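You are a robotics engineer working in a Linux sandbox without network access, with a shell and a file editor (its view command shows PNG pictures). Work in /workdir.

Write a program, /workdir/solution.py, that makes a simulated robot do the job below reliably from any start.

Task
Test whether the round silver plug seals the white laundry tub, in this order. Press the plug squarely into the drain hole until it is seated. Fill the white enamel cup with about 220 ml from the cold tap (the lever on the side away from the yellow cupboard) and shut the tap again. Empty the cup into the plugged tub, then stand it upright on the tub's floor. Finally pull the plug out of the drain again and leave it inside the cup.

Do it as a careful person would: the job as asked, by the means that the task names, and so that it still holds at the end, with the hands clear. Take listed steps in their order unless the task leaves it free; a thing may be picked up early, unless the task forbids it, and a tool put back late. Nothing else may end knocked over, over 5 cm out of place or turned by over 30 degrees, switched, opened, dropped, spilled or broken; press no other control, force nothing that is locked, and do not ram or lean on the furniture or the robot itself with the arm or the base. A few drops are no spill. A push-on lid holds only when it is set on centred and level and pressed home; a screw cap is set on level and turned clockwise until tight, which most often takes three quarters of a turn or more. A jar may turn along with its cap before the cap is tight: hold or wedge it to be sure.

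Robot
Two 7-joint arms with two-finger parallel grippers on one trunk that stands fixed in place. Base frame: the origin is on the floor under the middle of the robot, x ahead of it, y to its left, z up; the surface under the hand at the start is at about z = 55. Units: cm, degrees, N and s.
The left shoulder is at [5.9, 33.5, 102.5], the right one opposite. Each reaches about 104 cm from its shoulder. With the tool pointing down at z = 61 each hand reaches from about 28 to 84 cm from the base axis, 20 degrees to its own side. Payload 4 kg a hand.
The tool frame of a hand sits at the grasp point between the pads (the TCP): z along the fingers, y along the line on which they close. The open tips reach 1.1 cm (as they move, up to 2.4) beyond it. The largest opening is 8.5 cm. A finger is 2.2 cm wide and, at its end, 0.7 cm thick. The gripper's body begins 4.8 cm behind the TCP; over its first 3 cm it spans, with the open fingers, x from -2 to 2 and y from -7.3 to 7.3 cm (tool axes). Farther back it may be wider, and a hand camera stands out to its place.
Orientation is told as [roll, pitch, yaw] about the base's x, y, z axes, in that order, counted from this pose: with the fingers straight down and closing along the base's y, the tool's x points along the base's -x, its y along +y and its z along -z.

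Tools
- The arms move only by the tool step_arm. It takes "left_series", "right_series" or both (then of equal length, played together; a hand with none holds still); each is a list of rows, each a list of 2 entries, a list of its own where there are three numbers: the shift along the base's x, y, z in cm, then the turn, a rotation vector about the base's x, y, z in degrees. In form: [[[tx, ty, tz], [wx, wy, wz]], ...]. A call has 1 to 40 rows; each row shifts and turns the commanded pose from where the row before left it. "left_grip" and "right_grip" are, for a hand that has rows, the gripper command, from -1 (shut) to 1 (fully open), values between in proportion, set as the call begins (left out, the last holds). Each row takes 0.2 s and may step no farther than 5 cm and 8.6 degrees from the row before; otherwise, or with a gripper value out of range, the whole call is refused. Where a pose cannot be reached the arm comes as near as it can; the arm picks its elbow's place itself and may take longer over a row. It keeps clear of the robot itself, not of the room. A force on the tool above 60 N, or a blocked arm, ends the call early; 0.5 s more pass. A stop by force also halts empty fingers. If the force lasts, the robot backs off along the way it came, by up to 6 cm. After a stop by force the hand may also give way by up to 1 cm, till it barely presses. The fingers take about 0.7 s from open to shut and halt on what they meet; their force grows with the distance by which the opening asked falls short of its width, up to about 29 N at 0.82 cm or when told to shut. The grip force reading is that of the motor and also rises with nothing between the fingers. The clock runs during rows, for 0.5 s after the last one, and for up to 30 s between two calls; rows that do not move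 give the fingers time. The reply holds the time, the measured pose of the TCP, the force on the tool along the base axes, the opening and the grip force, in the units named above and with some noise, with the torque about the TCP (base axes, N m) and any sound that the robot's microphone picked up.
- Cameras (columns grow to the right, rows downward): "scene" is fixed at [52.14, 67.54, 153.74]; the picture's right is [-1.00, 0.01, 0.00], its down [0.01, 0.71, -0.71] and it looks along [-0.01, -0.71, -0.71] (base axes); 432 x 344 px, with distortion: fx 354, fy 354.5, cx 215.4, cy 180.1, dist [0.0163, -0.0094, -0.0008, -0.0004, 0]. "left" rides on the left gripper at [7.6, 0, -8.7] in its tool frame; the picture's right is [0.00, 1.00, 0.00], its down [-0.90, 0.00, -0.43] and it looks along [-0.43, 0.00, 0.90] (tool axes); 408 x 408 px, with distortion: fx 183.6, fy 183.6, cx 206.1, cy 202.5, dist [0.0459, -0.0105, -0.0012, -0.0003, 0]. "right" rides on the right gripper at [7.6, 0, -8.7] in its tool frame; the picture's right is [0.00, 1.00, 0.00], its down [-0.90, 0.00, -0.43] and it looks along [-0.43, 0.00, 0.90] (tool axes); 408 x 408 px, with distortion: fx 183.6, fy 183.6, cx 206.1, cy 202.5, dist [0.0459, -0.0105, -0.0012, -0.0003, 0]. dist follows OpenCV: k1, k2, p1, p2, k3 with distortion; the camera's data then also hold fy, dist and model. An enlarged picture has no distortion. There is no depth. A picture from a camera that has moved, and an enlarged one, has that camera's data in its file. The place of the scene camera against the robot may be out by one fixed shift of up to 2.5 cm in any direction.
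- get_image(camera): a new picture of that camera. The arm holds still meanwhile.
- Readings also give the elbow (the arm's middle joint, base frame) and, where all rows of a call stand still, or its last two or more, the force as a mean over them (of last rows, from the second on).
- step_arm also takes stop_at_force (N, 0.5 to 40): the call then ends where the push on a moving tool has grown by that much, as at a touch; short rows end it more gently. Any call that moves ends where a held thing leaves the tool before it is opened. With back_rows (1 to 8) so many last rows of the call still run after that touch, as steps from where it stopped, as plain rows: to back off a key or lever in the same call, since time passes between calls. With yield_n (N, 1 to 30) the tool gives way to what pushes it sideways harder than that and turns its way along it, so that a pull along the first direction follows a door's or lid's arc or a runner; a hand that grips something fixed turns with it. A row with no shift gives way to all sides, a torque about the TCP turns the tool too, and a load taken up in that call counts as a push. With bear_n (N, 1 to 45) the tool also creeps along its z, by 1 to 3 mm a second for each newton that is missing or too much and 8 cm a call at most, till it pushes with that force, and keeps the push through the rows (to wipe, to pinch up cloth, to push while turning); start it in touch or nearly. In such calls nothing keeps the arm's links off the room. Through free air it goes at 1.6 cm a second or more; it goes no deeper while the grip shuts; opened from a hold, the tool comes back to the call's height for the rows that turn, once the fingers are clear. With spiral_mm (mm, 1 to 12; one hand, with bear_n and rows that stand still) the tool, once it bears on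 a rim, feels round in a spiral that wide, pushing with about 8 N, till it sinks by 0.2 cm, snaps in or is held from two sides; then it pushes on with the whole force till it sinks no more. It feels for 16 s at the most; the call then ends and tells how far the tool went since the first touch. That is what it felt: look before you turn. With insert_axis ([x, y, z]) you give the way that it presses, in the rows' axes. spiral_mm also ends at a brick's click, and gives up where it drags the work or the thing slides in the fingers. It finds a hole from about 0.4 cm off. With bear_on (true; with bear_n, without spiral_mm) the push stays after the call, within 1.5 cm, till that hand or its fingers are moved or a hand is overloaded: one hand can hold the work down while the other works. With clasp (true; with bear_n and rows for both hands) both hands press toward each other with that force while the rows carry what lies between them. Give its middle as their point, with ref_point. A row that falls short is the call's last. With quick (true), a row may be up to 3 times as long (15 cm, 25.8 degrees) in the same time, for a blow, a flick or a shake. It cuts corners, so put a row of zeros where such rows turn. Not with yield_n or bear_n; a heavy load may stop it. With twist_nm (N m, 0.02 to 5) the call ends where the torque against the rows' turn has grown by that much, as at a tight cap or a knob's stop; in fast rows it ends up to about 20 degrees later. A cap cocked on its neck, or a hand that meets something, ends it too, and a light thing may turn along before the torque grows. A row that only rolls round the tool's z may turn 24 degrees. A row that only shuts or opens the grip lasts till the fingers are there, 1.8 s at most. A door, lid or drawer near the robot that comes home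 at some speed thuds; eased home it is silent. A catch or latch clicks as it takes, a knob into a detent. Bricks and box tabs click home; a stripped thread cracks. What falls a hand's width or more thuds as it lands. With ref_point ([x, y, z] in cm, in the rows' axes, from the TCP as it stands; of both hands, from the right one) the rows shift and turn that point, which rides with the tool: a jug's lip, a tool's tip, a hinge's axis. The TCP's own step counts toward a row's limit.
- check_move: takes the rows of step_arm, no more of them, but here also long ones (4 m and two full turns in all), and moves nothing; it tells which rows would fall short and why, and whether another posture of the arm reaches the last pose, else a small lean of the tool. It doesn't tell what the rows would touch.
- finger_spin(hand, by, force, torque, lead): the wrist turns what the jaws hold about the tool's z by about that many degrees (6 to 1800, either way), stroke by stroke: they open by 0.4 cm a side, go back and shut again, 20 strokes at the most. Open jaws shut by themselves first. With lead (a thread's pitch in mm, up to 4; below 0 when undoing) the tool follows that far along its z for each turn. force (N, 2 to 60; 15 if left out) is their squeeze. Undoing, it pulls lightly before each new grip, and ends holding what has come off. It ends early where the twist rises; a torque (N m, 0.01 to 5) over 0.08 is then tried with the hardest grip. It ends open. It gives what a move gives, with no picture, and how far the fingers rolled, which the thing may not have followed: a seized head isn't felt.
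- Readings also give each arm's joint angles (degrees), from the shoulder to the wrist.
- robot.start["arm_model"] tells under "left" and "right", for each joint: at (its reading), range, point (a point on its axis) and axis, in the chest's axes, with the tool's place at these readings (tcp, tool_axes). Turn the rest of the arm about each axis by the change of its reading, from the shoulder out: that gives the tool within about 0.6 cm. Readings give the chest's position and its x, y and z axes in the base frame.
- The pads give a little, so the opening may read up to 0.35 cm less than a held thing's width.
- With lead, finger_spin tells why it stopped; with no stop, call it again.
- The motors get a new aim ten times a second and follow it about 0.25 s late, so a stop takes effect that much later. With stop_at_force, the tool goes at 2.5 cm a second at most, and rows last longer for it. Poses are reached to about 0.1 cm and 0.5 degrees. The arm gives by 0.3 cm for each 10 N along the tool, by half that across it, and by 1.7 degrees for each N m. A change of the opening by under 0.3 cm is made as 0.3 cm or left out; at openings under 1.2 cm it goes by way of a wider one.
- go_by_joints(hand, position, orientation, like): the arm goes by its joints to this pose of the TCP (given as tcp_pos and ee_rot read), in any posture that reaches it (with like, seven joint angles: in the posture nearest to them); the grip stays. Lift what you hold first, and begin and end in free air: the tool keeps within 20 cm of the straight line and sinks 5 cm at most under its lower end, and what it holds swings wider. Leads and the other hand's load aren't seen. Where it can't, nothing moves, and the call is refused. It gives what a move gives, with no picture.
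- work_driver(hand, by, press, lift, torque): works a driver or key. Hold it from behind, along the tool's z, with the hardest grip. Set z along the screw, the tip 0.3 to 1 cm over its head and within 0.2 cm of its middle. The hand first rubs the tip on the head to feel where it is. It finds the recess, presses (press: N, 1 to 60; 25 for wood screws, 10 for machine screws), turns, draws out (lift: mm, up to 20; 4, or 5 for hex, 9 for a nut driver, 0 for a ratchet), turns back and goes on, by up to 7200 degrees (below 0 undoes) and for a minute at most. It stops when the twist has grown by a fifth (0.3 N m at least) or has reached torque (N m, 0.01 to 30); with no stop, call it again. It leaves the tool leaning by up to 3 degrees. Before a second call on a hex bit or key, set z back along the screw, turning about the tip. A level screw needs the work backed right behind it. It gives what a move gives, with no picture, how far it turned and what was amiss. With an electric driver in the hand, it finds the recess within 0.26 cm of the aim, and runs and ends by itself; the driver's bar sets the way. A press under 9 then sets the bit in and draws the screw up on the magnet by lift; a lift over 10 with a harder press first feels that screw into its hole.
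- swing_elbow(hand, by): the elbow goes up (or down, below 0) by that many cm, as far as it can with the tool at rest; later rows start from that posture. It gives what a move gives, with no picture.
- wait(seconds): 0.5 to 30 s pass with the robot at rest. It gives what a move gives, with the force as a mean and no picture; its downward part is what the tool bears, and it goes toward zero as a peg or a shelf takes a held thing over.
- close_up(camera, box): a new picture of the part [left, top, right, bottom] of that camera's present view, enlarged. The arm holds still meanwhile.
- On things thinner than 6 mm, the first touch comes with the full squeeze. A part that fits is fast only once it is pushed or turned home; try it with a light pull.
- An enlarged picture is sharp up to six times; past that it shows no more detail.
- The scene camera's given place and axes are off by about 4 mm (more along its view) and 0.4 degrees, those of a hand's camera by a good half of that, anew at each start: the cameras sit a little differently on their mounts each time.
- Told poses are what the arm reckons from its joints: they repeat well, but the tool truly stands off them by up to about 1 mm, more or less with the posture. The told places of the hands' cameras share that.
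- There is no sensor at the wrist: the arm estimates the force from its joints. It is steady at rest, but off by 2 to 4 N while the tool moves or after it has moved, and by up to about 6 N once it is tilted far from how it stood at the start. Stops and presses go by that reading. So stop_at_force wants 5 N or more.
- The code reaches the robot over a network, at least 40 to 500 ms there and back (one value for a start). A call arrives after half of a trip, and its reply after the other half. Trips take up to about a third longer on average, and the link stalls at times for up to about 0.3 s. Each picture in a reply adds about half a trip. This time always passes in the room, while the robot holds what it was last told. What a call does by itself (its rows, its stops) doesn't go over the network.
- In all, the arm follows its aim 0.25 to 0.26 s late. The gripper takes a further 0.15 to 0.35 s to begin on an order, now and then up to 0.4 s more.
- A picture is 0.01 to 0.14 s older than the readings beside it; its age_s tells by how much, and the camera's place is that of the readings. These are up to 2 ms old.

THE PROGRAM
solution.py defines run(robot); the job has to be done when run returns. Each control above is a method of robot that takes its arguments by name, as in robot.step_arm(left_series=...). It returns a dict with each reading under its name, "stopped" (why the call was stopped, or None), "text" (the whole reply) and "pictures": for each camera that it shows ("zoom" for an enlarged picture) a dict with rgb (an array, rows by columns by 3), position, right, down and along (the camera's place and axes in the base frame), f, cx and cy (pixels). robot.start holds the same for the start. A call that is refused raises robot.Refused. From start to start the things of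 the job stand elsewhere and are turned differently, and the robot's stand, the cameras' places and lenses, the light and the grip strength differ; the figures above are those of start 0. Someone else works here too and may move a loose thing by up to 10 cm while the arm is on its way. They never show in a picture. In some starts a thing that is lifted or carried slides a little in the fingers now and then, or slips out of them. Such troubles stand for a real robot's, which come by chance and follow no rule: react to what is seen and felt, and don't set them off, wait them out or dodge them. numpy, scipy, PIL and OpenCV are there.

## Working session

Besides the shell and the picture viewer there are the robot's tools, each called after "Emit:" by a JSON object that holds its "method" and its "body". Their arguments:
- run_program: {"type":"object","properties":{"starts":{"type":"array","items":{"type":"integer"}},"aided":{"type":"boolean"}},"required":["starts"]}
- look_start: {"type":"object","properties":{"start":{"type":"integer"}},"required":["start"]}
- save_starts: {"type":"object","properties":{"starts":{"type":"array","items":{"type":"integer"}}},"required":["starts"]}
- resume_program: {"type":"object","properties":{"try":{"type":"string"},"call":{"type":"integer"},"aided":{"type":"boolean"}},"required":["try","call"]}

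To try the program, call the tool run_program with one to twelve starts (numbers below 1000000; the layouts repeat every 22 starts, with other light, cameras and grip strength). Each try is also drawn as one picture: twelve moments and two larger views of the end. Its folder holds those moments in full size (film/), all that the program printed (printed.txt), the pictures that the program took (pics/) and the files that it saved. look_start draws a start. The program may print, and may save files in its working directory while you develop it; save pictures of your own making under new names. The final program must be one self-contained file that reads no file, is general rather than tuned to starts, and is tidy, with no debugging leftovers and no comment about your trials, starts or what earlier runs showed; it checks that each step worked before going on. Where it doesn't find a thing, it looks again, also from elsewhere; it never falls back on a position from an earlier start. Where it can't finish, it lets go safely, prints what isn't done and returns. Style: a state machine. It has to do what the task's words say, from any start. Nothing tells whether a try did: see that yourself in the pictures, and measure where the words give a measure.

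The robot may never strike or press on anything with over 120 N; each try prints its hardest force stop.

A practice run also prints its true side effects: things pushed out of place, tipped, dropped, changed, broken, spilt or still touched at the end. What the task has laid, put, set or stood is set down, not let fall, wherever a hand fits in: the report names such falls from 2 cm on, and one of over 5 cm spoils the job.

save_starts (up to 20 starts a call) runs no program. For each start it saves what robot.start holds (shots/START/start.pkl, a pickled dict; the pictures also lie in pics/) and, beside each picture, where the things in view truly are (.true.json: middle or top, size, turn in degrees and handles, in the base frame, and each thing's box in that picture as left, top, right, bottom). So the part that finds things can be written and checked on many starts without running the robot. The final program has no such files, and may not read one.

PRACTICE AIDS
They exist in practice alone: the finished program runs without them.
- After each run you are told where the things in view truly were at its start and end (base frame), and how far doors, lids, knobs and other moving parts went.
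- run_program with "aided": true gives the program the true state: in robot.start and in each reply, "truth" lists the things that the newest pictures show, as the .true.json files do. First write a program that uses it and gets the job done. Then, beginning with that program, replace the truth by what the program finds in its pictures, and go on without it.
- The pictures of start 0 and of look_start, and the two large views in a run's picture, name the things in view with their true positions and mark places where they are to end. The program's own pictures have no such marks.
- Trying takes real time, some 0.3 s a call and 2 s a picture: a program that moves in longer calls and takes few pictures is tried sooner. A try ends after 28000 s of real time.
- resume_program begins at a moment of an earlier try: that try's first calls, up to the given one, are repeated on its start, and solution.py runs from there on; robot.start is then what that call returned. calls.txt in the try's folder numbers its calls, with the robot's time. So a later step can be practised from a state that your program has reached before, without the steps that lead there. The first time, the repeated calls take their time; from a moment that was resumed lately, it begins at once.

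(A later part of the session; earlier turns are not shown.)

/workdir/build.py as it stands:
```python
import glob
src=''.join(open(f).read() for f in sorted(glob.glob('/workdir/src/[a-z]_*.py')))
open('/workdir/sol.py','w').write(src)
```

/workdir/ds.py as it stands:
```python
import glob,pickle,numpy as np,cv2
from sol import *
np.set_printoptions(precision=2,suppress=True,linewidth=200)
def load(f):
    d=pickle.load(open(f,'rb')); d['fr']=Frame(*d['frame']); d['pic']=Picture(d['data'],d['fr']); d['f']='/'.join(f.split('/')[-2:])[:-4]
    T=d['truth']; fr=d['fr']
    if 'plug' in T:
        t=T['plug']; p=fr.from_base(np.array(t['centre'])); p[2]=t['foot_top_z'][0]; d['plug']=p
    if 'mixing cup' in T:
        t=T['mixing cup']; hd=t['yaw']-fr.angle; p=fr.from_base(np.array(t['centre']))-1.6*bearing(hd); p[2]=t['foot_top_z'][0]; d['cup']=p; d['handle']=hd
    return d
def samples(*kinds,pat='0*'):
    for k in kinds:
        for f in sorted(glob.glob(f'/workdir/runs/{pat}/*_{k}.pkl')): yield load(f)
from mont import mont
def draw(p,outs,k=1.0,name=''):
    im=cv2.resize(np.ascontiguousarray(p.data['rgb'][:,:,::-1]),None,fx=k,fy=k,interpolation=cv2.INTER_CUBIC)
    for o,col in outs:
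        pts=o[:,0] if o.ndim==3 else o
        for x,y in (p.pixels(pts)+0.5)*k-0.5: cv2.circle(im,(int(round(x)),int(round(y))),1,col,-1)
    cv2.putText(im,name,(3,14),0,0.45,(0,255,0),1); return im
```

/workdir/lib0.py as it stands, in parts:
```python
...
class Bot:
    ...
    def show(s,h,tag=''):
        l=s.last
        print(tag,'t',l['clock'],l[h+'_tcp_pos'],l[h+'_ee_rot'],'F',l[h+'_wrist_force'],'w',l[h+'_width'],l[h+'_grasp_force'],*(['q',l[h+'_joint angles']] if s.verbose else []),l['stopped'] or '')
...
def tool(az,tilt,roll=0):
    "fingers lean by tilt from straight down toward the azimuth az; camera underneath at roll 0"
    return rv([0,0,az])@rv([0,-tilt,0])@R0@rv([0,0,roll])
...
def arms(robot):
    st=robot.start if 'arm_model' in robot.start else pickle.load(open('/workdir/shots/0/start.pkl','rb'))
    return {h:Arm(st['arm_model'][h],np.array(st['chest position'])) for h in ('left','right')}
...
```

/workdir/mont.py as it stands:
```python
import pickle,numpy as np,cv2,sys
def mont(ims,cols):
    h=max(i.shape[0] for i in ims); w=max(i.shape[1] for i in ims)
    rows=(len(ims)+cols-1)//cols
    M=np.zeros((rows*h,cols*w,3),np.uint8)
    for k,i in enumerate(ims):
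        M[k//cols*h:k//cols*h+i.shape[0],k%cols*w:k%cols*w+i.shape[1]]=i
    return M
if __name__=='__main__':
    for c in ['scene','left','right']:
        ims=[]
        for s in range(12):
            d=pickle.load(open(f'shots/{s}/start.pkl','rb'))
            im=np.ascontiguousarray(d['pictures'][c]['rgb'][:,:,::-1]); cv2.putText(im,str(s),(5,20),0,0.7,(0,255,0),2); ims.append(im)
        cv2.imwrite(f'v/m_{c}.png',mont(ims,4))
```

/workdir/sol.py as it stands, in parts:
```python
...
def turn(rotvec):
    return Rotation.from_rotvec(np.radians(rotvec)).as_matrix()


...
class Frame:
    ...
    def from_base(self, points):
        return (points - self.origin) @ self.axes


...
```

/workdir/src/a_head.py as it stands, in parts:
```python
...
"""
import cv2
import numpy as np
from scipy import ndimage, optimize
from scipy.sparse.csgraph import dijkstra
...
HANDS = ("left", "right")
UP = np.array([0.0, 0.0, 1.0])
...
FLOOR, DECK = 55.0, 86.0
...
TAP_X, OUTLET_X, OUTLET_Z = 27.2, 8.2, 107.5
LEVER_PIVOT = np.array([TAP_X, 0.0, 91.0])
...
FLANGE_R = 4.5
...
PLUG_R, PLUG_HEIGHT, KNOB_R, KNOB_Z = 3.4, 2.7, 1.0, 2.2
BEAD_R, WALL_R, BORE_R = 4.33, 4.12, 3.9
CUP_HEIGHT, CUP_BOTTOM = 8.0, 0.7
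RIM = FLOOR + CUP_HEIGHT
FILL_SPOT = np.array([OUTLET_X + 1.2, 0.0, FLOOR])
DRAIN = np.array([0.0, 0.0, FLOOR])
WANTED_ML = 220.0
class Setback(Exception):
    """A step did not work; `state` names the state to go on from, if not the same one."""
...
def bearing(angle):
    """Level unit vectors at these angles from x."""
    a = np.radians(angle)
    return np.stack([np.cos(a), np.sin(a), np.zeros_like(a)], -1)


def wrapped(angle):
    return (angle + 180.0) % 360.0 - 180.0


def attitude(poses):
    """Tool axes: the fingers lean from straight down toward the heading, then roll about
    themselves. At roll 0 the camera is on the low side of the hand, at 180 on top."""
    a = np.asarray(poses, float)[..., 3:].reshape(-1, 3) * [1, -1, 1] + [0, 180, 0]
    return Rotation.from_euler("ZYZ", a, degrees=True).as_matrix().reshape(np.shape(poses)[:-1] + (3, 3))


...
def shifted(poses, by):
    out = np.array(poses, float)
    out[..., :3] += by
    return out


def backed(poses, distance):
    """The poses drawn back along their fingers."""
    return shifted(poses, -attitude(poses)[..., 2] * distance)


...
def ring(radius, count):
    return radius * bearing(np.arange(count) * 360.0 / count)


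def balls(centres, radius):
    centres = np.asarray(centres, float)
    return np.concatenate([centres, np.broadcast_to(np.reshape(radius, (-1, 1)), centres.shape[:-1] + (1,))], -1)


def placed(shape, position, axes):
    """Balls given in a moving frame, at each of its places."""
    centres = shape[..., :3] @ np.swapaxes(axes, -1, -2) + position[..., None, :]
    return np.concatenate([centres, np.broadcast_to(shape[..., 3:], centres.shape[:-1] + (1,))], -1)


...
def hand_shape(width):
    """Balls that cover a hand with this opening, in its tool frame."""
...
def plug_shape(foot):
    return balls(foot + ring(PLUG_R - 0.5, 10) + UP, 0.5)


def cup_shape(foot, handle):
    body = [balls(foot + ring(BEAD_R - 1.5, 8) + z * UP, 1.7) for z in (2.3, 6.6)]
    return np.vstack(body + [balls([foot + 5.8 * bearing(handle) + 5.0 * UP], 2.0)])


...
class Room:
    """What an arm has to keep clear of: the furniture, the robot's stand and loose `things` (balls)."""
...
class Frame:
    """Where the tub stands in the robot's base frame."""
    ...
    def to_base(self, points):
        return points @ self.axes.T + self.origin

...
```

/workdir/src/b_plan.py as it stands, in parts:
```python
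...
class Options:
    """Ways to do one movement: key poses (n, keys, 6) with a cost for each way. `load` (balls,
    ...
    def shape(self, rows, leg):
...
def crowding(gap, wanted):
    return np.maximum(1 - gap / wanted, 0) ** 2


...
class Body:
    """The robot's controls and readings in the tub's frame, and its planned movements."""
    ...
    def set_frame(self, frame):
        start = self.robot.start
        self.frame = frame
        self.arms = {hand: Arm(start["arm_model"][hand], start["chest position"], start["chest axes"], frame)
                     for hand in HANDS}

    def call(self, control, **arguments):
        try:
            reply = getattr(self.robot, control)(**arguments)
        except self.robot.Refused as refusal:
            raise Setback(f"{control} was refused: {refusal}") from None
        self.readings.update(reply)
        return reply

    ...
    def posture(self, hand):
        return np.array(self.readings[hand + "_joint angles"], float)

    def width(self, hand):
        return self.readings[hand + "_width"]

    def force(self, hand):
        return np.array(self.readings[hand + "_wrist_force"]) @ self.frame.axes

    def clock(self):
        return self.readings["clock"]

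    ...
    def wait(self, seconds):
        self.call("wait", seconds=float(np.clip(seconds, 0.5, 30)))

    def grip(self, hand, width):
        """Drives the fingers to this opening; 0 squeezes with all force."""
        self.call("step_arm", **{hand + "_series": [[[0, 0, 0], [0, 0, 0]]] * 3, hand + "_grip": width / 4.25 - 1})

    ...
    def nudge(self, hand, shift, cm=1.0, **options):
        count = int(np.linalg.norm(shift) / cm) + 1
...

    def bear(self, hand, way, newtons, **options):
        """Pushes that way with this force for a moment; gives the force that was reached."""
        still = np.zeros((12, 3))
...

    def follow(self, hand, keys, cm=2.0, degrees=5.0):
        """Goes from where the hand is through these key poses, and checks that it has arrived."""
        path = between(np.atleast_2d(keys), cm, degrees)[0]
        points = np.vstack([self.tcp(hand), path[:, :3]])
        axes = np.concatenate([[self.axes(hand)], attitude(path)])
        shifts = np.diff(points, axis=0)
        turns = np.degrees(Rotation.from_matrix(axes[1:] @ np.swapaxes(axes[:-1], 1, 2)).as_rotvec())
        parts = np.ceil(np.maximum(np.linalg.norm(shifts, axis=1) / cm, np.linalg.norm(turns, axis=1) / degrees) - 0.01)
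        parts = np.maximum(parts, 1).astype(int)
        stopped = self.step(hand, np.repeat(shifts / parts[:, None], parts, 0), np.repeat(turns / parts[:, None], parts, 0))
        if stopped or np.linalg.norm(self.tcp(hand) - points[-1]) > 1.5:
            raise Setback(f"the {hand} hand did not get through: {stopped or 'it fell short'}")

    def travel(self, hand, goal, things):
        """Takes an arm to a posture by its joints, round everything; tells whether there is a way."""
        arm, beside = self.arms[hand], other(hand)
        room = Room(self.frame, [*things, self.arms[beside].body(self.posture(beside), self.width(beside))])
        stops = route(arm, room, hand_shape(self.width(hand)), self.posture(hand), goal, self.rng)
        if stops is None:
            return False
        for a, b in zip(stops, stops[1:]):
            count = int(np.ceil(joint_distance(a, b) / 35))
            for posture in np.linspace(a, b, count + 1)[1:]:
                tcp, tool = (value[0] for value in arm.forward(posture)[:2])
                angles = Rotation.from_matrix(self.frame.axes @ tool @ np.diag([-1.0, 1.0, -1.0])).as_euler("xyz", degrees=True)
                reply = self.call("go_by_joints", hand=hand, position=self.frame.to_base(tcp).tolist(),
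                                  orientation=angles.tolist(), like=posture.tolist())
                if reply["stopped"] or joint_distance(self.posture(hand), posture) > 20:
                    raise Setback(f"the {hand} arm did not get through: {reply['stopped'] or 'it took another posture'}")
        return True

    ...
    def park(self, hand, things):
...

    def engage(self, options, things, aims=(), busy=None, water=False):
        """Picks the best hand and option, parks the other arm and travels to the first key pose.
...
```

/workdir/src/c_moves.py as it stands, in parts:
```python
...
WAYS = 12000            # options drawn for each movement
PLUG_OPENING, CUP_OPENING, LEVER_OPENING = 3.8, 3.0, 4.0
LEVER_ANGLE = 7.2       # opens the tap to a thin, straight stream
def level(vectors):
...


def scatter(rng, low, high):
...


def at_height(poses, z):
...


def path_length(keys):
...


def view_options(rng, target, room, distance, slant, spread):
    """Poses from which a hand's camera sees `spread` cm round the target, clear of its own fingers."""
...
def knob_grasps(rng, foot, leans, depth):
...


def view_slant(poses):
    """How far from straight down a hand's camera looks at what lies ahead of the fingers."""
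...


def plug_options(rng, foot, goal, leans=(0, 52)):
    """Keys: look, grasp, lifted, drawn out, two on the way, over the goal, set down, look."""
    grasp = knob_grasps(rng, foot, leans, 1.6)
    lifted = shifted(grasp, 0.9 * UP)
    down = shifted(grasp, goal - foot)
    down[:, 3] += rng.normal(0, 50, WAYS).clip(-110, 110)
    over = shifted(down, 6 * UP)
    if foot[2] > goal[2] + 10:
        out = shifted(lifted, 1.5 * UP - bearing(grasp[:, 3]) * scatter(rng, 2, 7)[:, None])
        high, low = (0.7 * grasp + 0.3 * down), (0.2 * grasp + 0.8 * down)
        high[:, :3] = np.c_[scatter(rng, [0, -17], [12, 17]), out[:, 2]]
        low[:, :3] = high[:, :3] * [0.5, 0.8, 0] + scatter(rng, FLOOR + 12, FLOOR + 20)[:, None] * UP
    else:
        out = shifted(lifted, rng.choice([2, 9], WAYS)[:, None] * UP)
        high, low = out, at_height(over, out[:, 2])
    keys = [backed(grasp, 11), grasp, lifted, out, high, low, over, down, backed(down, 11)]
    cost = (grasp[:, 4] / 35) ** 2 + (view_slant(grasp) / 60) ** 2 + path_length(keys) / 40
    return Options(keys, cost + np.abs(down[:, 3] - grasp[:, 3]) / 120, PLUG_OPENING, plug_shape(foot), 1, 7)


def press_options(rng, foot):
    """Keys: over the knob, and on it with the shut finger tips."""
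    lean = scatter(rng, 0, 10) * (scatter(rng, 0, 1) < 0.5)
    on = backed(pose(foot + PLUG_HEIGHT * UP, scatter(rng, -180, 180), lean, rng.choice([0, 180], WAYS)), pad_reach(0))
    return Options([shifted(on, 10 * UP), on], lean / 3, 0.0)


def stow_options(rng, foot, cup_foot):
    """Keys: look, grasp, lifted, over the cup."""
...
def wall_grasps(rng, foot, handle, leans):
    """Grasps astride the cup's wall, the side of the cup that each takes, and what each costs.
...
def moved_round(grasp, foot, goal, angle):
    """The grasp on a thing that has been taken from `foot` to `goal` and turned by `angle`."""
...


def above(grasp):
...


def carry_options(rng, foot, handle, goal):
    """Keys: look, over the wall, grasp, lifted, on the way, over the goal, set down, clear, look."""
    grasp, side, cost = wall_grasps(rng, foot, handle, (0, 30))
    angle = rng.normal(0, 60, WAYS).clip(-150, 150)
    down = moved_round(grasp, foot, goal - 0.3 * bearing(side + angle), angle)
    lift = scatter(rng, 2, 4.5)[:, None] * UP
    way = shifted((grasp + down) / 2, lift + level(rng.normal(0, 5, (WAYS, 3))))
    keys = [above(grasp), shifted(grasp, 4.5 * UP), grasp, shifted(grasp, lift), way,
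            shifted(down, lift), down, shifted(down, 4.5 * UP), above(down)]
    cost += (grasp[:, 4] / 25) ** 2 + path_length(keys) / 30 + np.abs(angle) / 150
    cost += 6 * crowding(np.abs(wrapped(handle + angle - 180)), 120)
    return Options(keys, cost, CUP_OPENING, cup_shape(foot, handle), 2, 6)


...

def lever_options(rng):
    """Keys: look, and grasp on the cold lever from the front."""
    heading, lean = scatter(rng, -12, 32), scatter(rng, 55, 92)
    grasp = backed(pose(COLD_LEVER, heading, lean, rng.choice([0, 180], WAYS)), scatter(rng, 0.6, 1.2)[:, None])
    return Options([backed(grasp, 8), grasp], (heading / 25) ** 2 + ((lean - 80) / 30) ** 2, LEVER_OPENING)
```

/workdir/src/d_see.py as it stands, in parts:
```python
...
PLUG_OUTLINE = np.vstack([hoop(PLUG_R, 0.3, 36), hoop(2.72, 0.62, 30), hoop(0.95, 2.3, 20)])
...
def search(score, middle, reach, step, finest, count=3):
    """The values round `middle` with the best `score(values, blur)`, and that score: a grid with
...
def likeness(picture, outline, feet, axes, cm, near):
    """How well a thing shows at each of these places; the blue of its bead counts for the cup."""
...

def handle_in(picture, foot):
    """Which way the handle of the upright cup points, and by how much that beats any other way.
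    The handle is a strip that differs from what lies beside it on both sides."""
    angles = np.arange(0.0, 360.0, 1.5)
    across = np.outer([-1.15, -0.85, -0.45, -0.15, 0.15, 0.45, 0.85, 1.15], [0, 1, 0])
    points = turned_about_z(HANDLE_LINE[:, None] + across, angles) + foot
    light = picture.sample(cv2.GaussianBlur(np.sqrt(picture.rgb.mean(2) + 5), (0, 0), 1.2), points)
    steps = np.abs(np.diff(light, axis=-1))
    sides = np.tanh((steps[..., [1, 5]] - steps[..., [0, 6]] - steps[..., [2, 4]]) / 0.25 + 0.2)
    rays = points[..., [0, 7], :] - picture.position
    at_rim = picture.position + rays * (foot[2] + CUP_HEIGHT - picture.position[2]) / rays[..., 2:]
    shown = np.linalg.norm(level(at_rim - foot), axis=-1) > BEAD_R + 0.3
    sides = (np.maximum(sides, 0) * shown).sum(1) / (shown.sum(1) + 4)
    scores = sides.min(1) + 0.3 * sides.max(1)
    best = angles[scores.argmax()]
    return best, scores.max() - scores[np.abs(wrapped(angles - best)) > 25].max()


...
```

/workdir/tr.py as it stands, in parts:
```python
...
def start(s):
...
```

```bash
cd /workdir; python3 - <<'E'
s=open('src/d_see.py').read()
s=s.replace('''def handle_in(''','''def held_in(picture, outline, foot, axes, tcp, tool):
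    """The foot and the axes of a held thing, and how well it shows. It is expected at `foot` with
    `axes`, but may have slid along the pads and turned between them."""
    pads = tcp + 1.5 * tool[:, 2]

    def place(values):
        turned = turn(values[:, 3:] * tool[:, 1])
        return pads + values[:, :3] @ tool.T + turned @ (foot - pads), turned @ axes

    def score(values, cm):
        return likeness(picture, outline, *place(values), cm, foot) - np.linalg.norm(values / [60, 60, 60, 700], axis=1)

    best, quality = search(score, np.zeros(4), (1.8, 0.3, 1.8, 40), (0.3, 0.3, 0.3, 5), 0.05, count=6)
    return (*(part[0] for part in place(best[None])), quality)


def handle_in(''')
open('src/d_see.py','w').write(s)
E
python3 build.py; python3 - <<'E'
from ds import *
import time
ims=[]
for d in samples('held'):
    p=d['pic']; t=time.time(); f,a,q=held_in(p,PLUG_OUTLINE,d['guess'],np.eye(3),d['tcp'],d['axes'])
    c=d['fr'].from_base(np.array(d['truth']['plug']['centre']))
    print(d['f'],'err',f+1.35*a[:,2]-c,'slid',(f-d['guess']),'tilt %.0f true %d q %.2f %.1fs'%(np.degrees(np.arccos(a[2,2])),d['truth']['plug']['tilt'],q,time.time()-t))
    ims.append(draw(p,[(PLUG_OUTLINE@a.T+f,(0,0,255))],1,d['f']))
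cv2.imwrite('v/o.png',mont(ims,4))
E
```

```text
017_start1/023_held err [0.11 0.22 0.2 ] slid [0.18 0.25 0.16] tilt 1 true 0 q 0.49 0.4s
017_start1/136_held err [-0.04  0.07  0.75] slid [0.03 0.16 0.68] tilt 0 true 0 q 0.35 0.3s
019_start10/021_held err [-0.1  -0.05 -0.14] slid [-0.17 -0.06 -0.21] tilt 2 true 1 q 0.50 0.3s
019_start16/037_held err [ 0.29 -0.18 -0.29] slid [ 0.13 -0.19 -0.35] tilt 2 true 0 q 0.34 0.3s
019_start16/147_held err [ 0.06  0.13 -0.04] slid [ 0.08  0.   -0.01] tilt 0 true 0 q 0.47 0.3s
019_start21/024_held err [ 0.08  0.12 -0.21] slid [-0.21  1.04  0.11] tilt 26 true 26 q 0.49 0.3s
019_start6/026_held err [-0.03 -0.09 -0.11] slid [-0.07 -0.04 -0.01] tilt 2 true 0 q 0.31 0.3s
019_start6/131_held err [ 0.15 -0.19 -0.06] slid [ 0.05 -0.31 -0.05] tilt 2 true 1 q 0.40 0.3s
```

View /workdir/v/o.png

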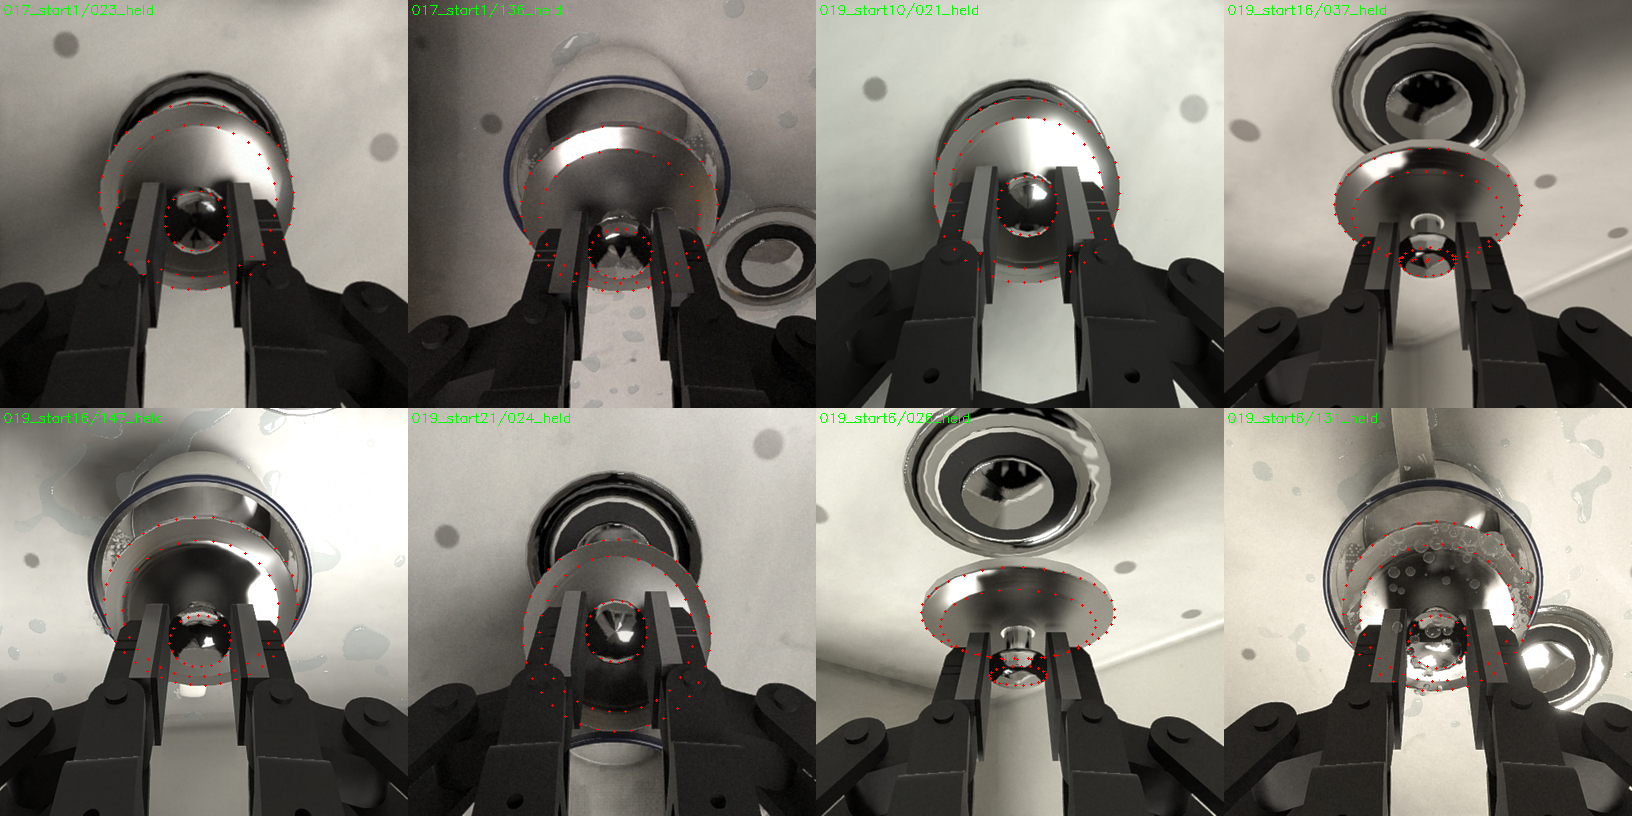

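```bash
cd /workdir; cp -r src src_v1; cat > src/d_see.py <<'E'


# ---------------------------------------------------------------- seeing

def dashes(corners, spacing):
    """An outline: short dashes (n, 2, 3) along the line through these corners."""
    corners = np.asarray(corners, float)
    length = np.r_[0, np.cumsum(np.linalg.norm(np.diff(corners, axis=0), axis=1))]
    at = np.arange(spacing / 2, length[-1], spacing)[:, None] + [0, 0.01]
    return np.stack([np.interp(at, length, corners[:, axis]) for axis in range(3)], -1)


def hoop(radius, height, count=30):
    """The outline of a level circle."""
    return radius * bearing(np.arange(count)[:, None] * 360.0 / count + [0, 0.5]) + height * UP


def oblong(front, back, half, height, spacing):
    corners = (back, -half), (back, half), (front, half), (front, -half), (back, -half)
    return dashes([(x, y, height) for x, y in corners], spacing)


class Round:
    """A round thing: its circles as (radius, height), and the least score at which it counts as seen."""

    def __init__(self, name, circles, least, navy=False):
        self.name, self.least, self.navy = name, least, navy
        self.outline = np.array([hoop(*circle) for circle in circles])
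        self.radius, self.height = np.max(circles, 0)

    def score(self, picture, feet, axes, cm, near):
        """How well it shows at each of these places. A navy bead lies between its first two circles."""
        outlines = np.einsum("nij,cmkj->ncmki", axes, self.outline) + feet[:, None, None, None]
        circles = picture.match(outlines, cm, near).mean(2)
        if self.navy:
            return (circles.mean(1) + picture.navy(outlines[:, :2, :, 0].mean(1), cm, near).mean(1)) / 2
        return (2 * circles.mean(1) + circles.min(1)) / 3


FLANGE = Round("drain", [(FLANGE_R, 0.0)], 0.3)
PLUG = Round("plug", [(PLUG_R, 0.3), (2.72, 0.62), (0.95, 2.3)], 0.24)
BEAD = [(BEAD_R - 0.18, CUP_HEIGHT - 0.15), (BEAD_R + 0.09, CUP_HEIGHT - 0.05)]
CUP = Round("cup", BEAD, 0.35, navy=True)
HELD_CUP = Round("cup", BEAD + [(3.7, CUP_BOTTOM), (4.0, 0.2)], 0.25, navy=True)
HANDLE_LINE = dashes([(4.7, 0, 7.2), (5.5, 0, 7.25), (6.4, 0, 6.8), (7.05, 0, 6.0), (7.1, 0, 5.1)], 0.15)[:, 0]
TUB_OUTLINE = np.vstack([oblong(-27.7, 32.0, 28.0, DECK, 6), oblong(-26.8, 20.2, 27.1, DECK, 6),
                         oblong(-25.2, 18.7, 25.7, FLOOR, 12), hoop(FLANGE_R, FLOOR, 12)])


class Picture:
    """A picture with its camera placed in a frame."""

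    def __init__(self, data, frame):
        self.data, self.rgb = data, data["rgb"].astype(np.float32)
        self.position = frame.from_base(np.array(data["position"], float))
        self.axes = np.array([data["right"], data["down"], data["along"]], float) @ frame.axes
        self.light = cv2.GaussianBlur(np.sqrt(self.rgb.mean(2) + 5), (0, 0), 0.9)
        self.edges, self.smeared = self.thin_edges(), {}

    def thin_edges(self):
        """The edges, without those of soft shadows, as complex numbers of twice their angle."""
        gx, gy = (np.int16(100 * cv2.Sobel(self.light, cv2.CV_32F, *order)) for order in ((1, 0), (0, 1)))
        slope = np.hypot(gx, gy)
        grain = np.median(slope) + 8
        thin = cv2.Canny(gx, gy, 2 * grain, 3.5 * grain, L2gradient=True) > 0
        sharp = slope > 1.25 * np.minimum(cv2.GaussianBlur(slope, (0, 0), 2.5), 12 * grain)
        return (thin & sharp) * np.exp(2j * np.arctan2(gy, gx))

    def pixels(self, points):
        seen = (points - self.position) @ self.axes.T
        depth = np.maximum(seen[..., 2], 1e-3)
        x, y = np.clip(seen[..., 0] / depth, -1.8, 1.8), np.clip(seen[..., 1] / depth, -1.8, 1.8)
        if "dist" in self.data:
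            k1, k2, p1, p2, k3 = self.data["dist"]
            square = x * x + y * y
            scale = 1 + square * (k1 + square * (k2 + square * k3))
            x, y = (x * scale + 2 * p1 * x * y + p2 * (square + 2 * x * x),
                    y * scale + p1 * (square + 2 * y * y) + 2 * p2 * x * y)
        return np.stack([self.data["f"] * x + self.data["cx"], self.data.get("fy", self.data["f"]) * y + self.data["cy"]], -1)

    def sample(self, image, points):
        """Values of a one-channel image of this picture where these points show."""
        pixels = self.pixels(points)
        return ndimage.map_coordinates(image, [pixels[..., 1], pixels[..., 0]], order=1)

    def size(self, cm, near):
        """The size in pixels, at least about one, of a length at the point `near`."""
        return max(0.8, round(4 * cm * self.data["f"] / np.linalg.norm(near - self.position)) / 4)

    def match(self, outlines, cm, near):
        """For each dash of these outlines: up to 1 where an edge runs along it, within about `cm`."""
        blur = self.size(cm, near)
        if ("edges", blur) not in self.smeared:
            field = ndimage.gaussian_filter(self.edges, blur) * blur * 2.5
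            self.smeared["edges", blur] = field / np.maximum(np.abs(field), 1)
        pixels = self.pixels(outlines)
        way = (pixels[..., 1, :] - pixels[..., 0, :]) @ [1, 1j]
        found = ndimage.map_coordinates(self.smeared["edges", blur], [pixels[..., 0, 1], pixels[..., 0, 0]], order=1)
        return -(found * way.conj() / (way + 1e-12)).real

    def navy(self, points, cm, near):
        """For each point: about 1 where it lies within `cm` of a thin navy line."""
        blur = self.size(cm, near)
        if ("navy", blur) not in self.smeared:
            green, blue = (cv2.GaussianBlur(self.rgb[..., k], (0, 0), 0.7) + 15 for k in (1, 2))
            tint = np.log(blue / green)
            line = np.clip((tint - np.median(tint) - 0.02) / 0.08, 0, 1)
            self.smeared["navy", blur] = cv2.GaussianBlur(line, (0, 0), blur) * np.hypot(1, 2.5 * blur / self.size(0.3, near))
        return np.minimum(self.sample(self.smeared["navy", blur], points), 1.5)


def search(score, middle, reach, step, finest, count):
    """The values round `middle` at which `score(values, cm)` peaks, with their scores, the best
    first: a grid with this step for each value, then finer and finer grids round its peaks."""
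    def grid(reach, step):
        ticks = [np.arange(-round(r / s), round(r / s) + 1) * s for r, s in zip(reach, step)]
        return np.stack(np.meshgrid(*ticks, indexing="ij"), -1)

    step = np.array(step, float)
    values = middle + grid(reach, step)
    flat = values.reshape(-1, len(step))
    scores = [score(part, max(0.6 * step[0], finest)) for part in np.array_split(flat, len(flat) // 2000 + 1)]
    scores = np.concatenate(scores).reshape(values.shape[:-1])
    peaks = np.flatnonzero(scores >= ndimage.maximum_filter(scores, 3))
    found = []
    for best in flat[peaks[np.argsort(-scores.flat[peaks])[:count]]]:
        for size in 0.6 ** np.arange(1, 3 + np.log(finest / step[0]) / np.log(0.6)):
            tried = best + grid(step * size, step * size).reshape(-1, len(step))
            best = tried[score(tried, max(0.6 * size * step[0], finest)).argmax()]
        found.append((best, score(best[None], finest)[0]))
    return sorted(found, key=lambda pair: -pair[1])


def spun(points, angles):
    """Points (m, k, 3) turned about z by each of these angles."""
    return np.einsum("nij,mkj->nmki", turn(angles[:, None] * UP), points)


def tub_in(pictures, middle, reach, step):
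    """The tub's x, y and angle in the pictures' frame, and its score."""
    def score(values, cm):
        outlines = spun(TUB_OUTLINE, values[:, 2]) + level(values)[:, None, None]
        return sum(picture.match(outlines, cm, level(middle) + DECK * UP).mean(1) for picture in pictures)

    return search(score, middle, reach, (step, step, 2 * step), 0.25, 12)[0]


def standing(picture, thing, guess, reach):
    """Places within `reach` (x, y) of the guess where an upright thing may stand, with their scores."""
    def score(values, cm):
        return thing.score(picture, np.insert(values, 2, guess[2], 1), np.eye(3)[None], cm, guess)

    step = 0.2 if max(reach) < 4 else 0.4
    return [(np.append(place, guess[2]), quality) for place, quality in search(score, guess[:2], reach, (step, step), 0.04, 8)]


def spot(picture, thing, guess, reach=2.5):
    """The foot of an upright thing near the guess, or None."""
    foot, quality = standing(picture, thing, guess, (reach, reach))[0]
    return foot if quality > thing.least else None


def held_in(picture, thing, foot, axes, tcp, tool):
    """The foot, the axes and the score of a held thing. It is expected at `foot` with `axes`,
    but may have slid along the pads and turned between them."""
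    pads = tcp + 1.5 * tool[:, 2]

    def place(values):
        turned = turn(values[:, 3:] * tool[:, 1])
        return pads + values[:, :3] @ tool.T + turned @ (foot - pads), turned @ axes

    def score(values, cm):
        return thing.score(picture, *place(values), cm, pads) - np.linalg.norm(values / [60, 60, 60, 700], axis=1)

    best, quality = search(score, np.zeros(4), (1.8, 0.3, 1.8, 40), (0.3, 0.3, 0.3, 5), 0.05, 6)[0]
    return (*(part[0] for part in place(best[None])), quality)


def handle_in(picture, foot):
    """Which way the handle of the upright cup points, and by how much that beats any other way.
    The handle is a strip that differs from what lies beside it on both sides."""
    angles = np.arange(0.0, 360.0, 1.5)
    across = np.outer([-1.15, -0.85, -0.45, -0.15, 0.15, 0.45, 0.85, 1.15], [0, 1, 0])
    points = spun(HANDLE_LINE[:, None] + across, angles) + foot
    steps = np.abs(np.diff(picture.sample(picture.light, points), axis=-1))
    sides = np.tanh((steps[..., [1, 5]] - steps[..., [0, 6]] - steps[..., [2, 4]]) / 0.25 + 0.2)
    rays = points[..., [0, 7], :] - picture.position
    at_rim = picture.position + rays * (foot[2] + CUP_HEIGHT - picture.position[2]) / rays[..., 2:]
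    shown = np.linalg.norm(level(at_rim - foot), axis=-1) > BEAD_R + 0.3
    sides = (np.maximum(sides, 0) * shown).sum(1) / (shown.sum(1) + 4)
    scores = sides.min(1) + 0.3 * sides.max(1)
    best = angles[scores.argmax()]
    return best, scores.max() - scores[np.abs(wrapped(angles - best)) > 25].max()


def water_volume(picture, foot):
    """The ml in the upright cup, from the height of the water's blue-green edge on the far inner wall."""
    far = np.degrees(np.arctan2(*(foot - picture.position)[1::-1]))
    heights = np.arange(-0.3, CUP_HEIGHT - CUP_BOTTOM - 0.5, 0.05)
    wall = foot + BORE_R * bearing(far + np.arange(-50, 51, 2.0)) + (CUP_BOTTOM + heights)[:, None, None] * UP
    red, green, blue = np.moveaxis(picture.rgb + 3, -1, 0)
    tint = np.median(picture.sample(np.log((green + blue) / (2 * red)), wall), 1)
    step = np.convolve(tint, np.r_[-np.ones(6), 0, np.ones(6)] / 6, "valid")
    if step.max() < 0.03:
        return 0.0
    return max(0.0, np.pi * BORE_R ** 2 * heights[6 + step.argmax()])
E
python3 - <<'E'
s=open('/workdir/src/c_moves.py').read()
old=s[s.index("def plug_options"):s.index("def press_options")]
new='''def plug_options(rng, foot, goal, leans):
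    """Keys: look, grasp, lifted, drawn out, two on the way, over the goal, set down, look."""
    grasp = knob_grasps(rng, foot, leans, 1.6)
    lifted = shifted(grasp, scatter(rng, 0.5, 1.0)[:, None] * UP)
    down = shifted(grasp, goal - foot)
    down[:, 3] += rng.normal(0, 50, WAYS).clip(-110, 110)
    over = shifted(down, 5 * UP)
    rise, drawn = rng.choice([0.3, 2, 10], WAYS)[:, None], scatter(rng, 0, 7)[:, None]
    out = shifted(lifted, rise * UP - bearing(grasp[:, 3]) * drawn * (foot[2] > RIM))
    high, low = (0.7 * grasp + 0.3 * down), (0.2 * grasp + 0.8 * down)
    if foot[2] > down[0, 2] + 10:
        high[:, :3] = np.c_[scatter(rng, [0, -17], [12, 17]), out[:, 2]]
        low[:, :3] = high[:, :3] * [0.5, 0.8, 0] + scatter(rng, FLOOR + 12, FLOOR + 20)[:, None] * UP
    else:
        high, low = out, at_height(over, np.maximum(out[:, 2], over[:, 2]))
    keys = [backed(grasp, 11), grasp, lifted, out, high, low, over, down, backed(down, 11)]
    cost = (grasp[:, 4] / 35) ** 2 + (view_slant(grasp) / 60) ** 2 + path_length(keys) / 40 + (rise[:, 0] < 1)
    return Options(keys, cost + np.abs(down[:, 3] - grasp[:, 3]) / 120, PLUG_OPENING, plug_shape(foot), 1, 7)


'''
s=s.replace(old,new)
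old=s[s.index("def carry_options"):s.index("def lever_options")]
new='''def landing(foot, grasp, down):
    """Where a thing that is grasped at `foot` stands when the hand is at `down`."""
    return down[:3] + turn((down[3] - grasp[3]) * UP) @ (foot - grasp[:3])


def standing_room(rng, shoulder):
    """Places for the cup beside the drain, and a cost for those that upright fingers hardly reach."""
    places = DRAIN + scatter(rng, 11.5, 16)[:, None] * bearing(scatter(rng, 50, 310))
    return places, 10 * crowding(70 - np.linalg.norm(level(places - shoulder), axis=1), 10)


def carry_options(rng, foot, handle, goal, dislike=0):
    """Keys: look, over the wall, grasp, lifted, on the way, over the goal, set down, clear, look."""
    grasp, side, cost = wall_grasps(rng, foot, handle, (0, 30))
    angle = rng.normal(0, 60, WAYS).clip(-150, 150)
    down = moved_round(grasp, foot, goal, angle)
    lift = scatter(rng, 3.5, 5)[:, None] * UP
    way = shifted((grasp + down) / 2, lift + level(rng.normal(0, 5, (WAYS, 3))))
    keys = [above(grasp), shifted(grasp, 4.5 * UP), grasp, shifted(grasp, lift), way,
            shifted(down, lift), down, shifted(down, 4.5 * UP), above(down)]
    cost += (grasp[:, 4] / 25) ** 2 + path_length(keys) / 30 + np.abs(angle) / 150 + dislike
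    return Options(keys, cost + handle_cost(goal, handle + angle), CUP_OPENING, cup_shape(foot, handle), 2, 6)


def handle_cost(foot, handle):
    """The cost of a handle that points toward the drain."""
    toward_drain = np.degrees(np.arctan2(-foot[..., 1], -foot[..., 0]))
    return 6 * crowding(np.abs(wrapped(handle - toward_drain)), 110)


def pour_options(rng, foot, handle, goal, dislike):
    """Keys: look, over the wall, grasp, lifted, ready, tipped, ready, over the goal, set down, clear, look.
    The cup is taken with leaning fingers, so that half a roll of the hand tips it past level."""
    grasp, side, cost = wall_grasps(rng, foot, handle, (36, 44))
    angle = rng.normal(0, 35, WAYS)
    place = scatter(rng, [-14, -16, FLOOR + 2], [12, 16, FLOOR + 25])
    ready = moved_round(grasp, foot, place, angle)
    tipped = ready.copy()
    tipped[:, 4] = 115 - grasp[:, 4]
    tipped[:, 5] += 180 * np.sign(np.sin(np.radians(side - grasp[:, 3])))
    turned = angle + rng.normal(0, 25, WAYS)
    down = moved_round(grasp, foot, goal, turned)
    lift = 4.5 * UP
    keys = [above(grasp), shifted(grasp, lift), grasp, shifted(grasp, lift), ready, tipped, ready,
            shifted(down, lift), down, shifted(down, lift), above(down)]
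    cost += (place[:, 2] - FLOOR) / 8 + path_length(keys) / 60 + handle_cost(goal, handle + turned) / 2 + dislike
    return Options(keys, cost, CUP_OPENING, cup_shape(foot, handle), 2, 8)


'''
s=s.replace(old,new)
open('/workdir/src/c_moves.py','w').write(s)

s=open('/workdir/src/b_plan.py').read()
s=s.replace('''    def follow(self, hand, keys, cm=2.0, degrees=5.0):''','''    def follow(self, hand, keys, cm=2.0, degrees=5.0, **options):''')
s=s.replace('''        stopped = self.step(hand, np.repeat(shifts / parts[:, None], parts, 0), np.repeat(turns / parts[:, None], parts, 0))
''','''        stopped = self.step(hand, *(np.repeat(rows / parts[:, None], parts, 0) for rows in (shifts, turns)), **options)
''')
s=s.replace('''    def travel(self''','''    def withdraw(self, hand):
        """Draws a hand back and up, away from whatever lies at its fingers, as far as there is room."""
        tcp, tool = self.tcp(hand), self.axes(hand)
        ways = np.array([9 * UP, 6 * UP - 4 * tool[:, 2], 2 * UP - 8 * tool[:, 2], -8 * tool[:, 2]])
        path = tcp + ways[:, None] * np.linspace(0.1, 1, 10)[:, None]
        gaps = Room(self.frame).gap(placed(hand_shape(self.width(hand)), path, tool)).min(2)
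        best = (np.minimum(gaps, 2).sum(1) + 5 * np.minimum(gaps.min(1), 0.5)).argmax()
        self.nudge(hand, ways[best] * np.cumprod(gaps[best] > min(gaps[best, 0], 0.5) - 0.2).mean(), stop_at_force=15)

    def travel(self''')
open('/workdir/src/b_plan.py','w').write(s)
s=open('/workdir/src/a_head.py').read()
s=s.replace("FILL_SPOT = np.array([OUTLET_X + 1.2, 0.0, FLOOR])","FILL_SPOT = np.array([OUTLET_X + 1.0, 0.0, FLOOR])").replace("from scipy import ndimage, optimize","from scipy import ndimage")
open('/workdir/src/a_head.py','w').write(s)
E
cat > src/e_job.py <<'E'


# ---------------------------------------------------------------- the job

GUARD = 10              # N at which a hand stops on its way in to a thing
ATTEMPTS = 7            # setbacks that one state may have
# Where things may stand: the middle, the reach in x and y, and the distance, slant and spread of a view.
FLOOR_AREA = np.array([-3.0, 0.0, FLOOR]), (19, 22), ((48, 60), (0, 14), 12)
DECK_AREAS = [(np.array([26.0, y, DECK]), (6, 14), ((28, 42), (10, 35), 10)) for y in (14, -14)]
STEPS = [("plug the drain", ("find_tub", "survey", "place_plug", "press_plug")),
         ("fill the cup", ("place_cup", "fill_cup")),
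         ("empty the cup and stand it up", ("empty_cup",)),
         ("leave the plug in the cup", ("stow_plug",)),
         ("draw the hands back", ("clear_hands",))]


def apart(a, b):
    return float(np.linalg.norm(level(a - b)))


def around(foot, radius, height, axes=np.eye(3)):
    return foot + np.vstack([ring(radius, 12), ring(radius, 12) + height * UP]) @ axes.T


def tilt(axes):
    return float(np.degrees(np.arccos(np.clip(axes[2, 2], -1, 1))))


class Hold:
    """A thing in a hand: its foot and axes in the tool's frame, and the key poses since the grasp."""

    def __init__(self, hand, thing, opening, grasp):
        self.hand, self.thing, self.opening, self.trail = hand, thing, opening, [grasp]
        self.foot, self.axes = np.zeros(3), np.eye(3)

    def note(self, body, foot, axes):
        tool = body.axes(self.hand)
        self.foot, self.axes = (foot - body.tcp(self.hand)) @ tool, tool.T @ axes

    def place(self, body):
        tool = body.axes(self.hand)
        return body.tcp(self.hand) + tool @ self.foot, tool @ self.axes


class Job:
    """The state machine: each state is a method that does one step, checks it and names the next."""

    def __init__(self, robot):
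        self.body = Body(robot)
        self.rng = self.body.rng
        self.overview = robot.start["pictures"]
        self.plug = self.cup = None     # where their feet stand, while that is known
        self.handle = 0.0               # which way the cup's handle points
        self.plug_height = DECK         # how high the plug was last
        self.hold = None
        self.reaching = None            # a hand whose fingers are among the things

    # ---- looking

    def plug_balls(self):
        return [] if self.plug is None else [plug_shape(self.plug), balls([self.plug + 1.7 * UP], 1.2)]

    def cup_balls(self):
        return [] if self.cup is None else [cup_shape(self.cup, self.handle)]

    def things(self):
        return self.plug_balls() + self.cup_balls()

    def take_view(self, target, distance, slant, spread):
        options = view_options(self.rng, target, Room(self.body.frame), distance, slant, spread)
        return self.body.engage(options, self.things())[0]

    def close_look(self, hand, thing, guess):
        return self.body.picture(hand, around(guess, thing.radius + 3.5, thing.height))

    def see(self, hand, thing, guess):
        return spot(self.close_look(hand, thing, guess), thing, guess)

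    def seek(self, thing, area):
        """Looks over an area from a new place, then closely at what is most like the thing."""
        middle, reach, view = area
        hand = self.take_view(middle, *view)
        corners = middle + [(x * (reach[0] + 5), y * (reach[1] + 5), z) for x in (-1, 1) for y in (-1, 1) for z in (0, thing.height)]
        guesses = []
        for guess, _ in standing(self.body.picture(hand, corners), thing, middle, reach):
            if len(guesses) < 3 and all(apart(guess, earlier) > 2.5 for earlier in guesses):
                guesses.append(guess)
                picture = self.close_look(hand, thing, guess)
                foot = spot(picture, thing, guess)
                if foot is not None:
                    return foot, picture
        return None, None

    def find_cup(self):
        for _ in range(4):
            foot, picture = self.seek(CUP, FLOOR_AREA)
            if foot is not None:
                self.cup, (self.handle, margin) = foot, handle_in(picture, foot)
                if margin > 0.2:
                    return
        if self.cup is None:
            raise Setback("no upright cup is to be seen")

    def find_plug(self):
        areas = DECK_AREAS + [FLOOR_AREA] if self.plug_height > RIM else [FLOOR_AREA] + DECK_AREAS
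        for area in areas[:1] + areas:
            self.plug = self.seek(PLUG, area)[0]
            if self.plug is not None:
                return
        raise Setback("no upright plug is to be seen")

    def locate(self):
        if self.cup is None:
            self.find_cup()
        if self.plug is None:
            self.find_plug()
        self.plug_height = self.plug[2]

    def plug_aim(self, hand):
        """Looks at the plug on the way in; gives the shift from where it was believed to be."""
        believed, self.plug = self.plug, self.see(hand, PLUG, self.plug)
        if self.plug is None or apart(self.plug, believed) > 1.3:
            raise Setback("the plug is not where it was")
        return self.plug - believed

    def cup_aim(self, hand):
        believed, self.cup = self.cup, self.see(hand, CUP, self.cup)
        if self.cup is None or apart(self.cup, believed) > 1.3:
            self.cup = None
            raise Setback("the cup is not where it was")
        return self.cup - believed

    def see_held(self):
        """Finds how the held thing sits in the fingers now; gives the picture."""
        body, hold = self.body, self.hold
        foot, axes = hold.place(body)
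        picture = body.picture(hold.hand, around(foot - 2 * axes[:, 2], hold.thing.radius + 2.5, hold.thing.height + 2, axes))
        foot, axes, quality = held_in(picture, hold.thing, foot, axes, body.tcp(hold.hand), body.axes(hold.hand))
        if quality > 0.7 * hold.thing.least:
            hold.note(body, foot, axes)
        return picture

    # ---- handling

    def take(self, hand, keys, thing, foot, widths):
        """Goes in through these keys, the last being the grasp, and shuts the fingers on the thing."""
        body = self.body
        self.reaching, opening = hand, body.width(hand)
        body.follow(hand, keys, cm=0.5, stop_at_force=GUARD)
        body.grip(hand, 0)
        if not widths[0] < body.width(hand) < widths[1]:
            body.grip(hand, opening)
            raise Setback(f"the fingers missed the {thing.name}")
        self.hold = Hold(hand, thing, opening, keys[-1])
        self.hold.note(body, foot, np.eye(3))

    def take_plug(self, hand, grasp):
        foot, self.plug = self.plug, None
        self.take(hand, [backed(grasp, 5), grasp], PLUG, foot, (1.6, 2.4))

    def take_cup(self, hand, keys):
        foot, self.cup = self.cup, None
        self.take(hand, keys, HELD_CUP, foot, (0.45, 1.5))
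        self.see_held()
        seen, axes = self.hold.place(self.body)
        if apart(seen, foot) > 1.5 or tilt(axes) > 15:
            raise Setback("the cup sits badly in the fingers")

    def carry(self, keys, **pace):
        hold = self.hold
        for key in np.atleast_2d(keys):
            self.body.follow(hold.hand, [hold.trail[-1], key], **pace)
            hold.trail.append(key)

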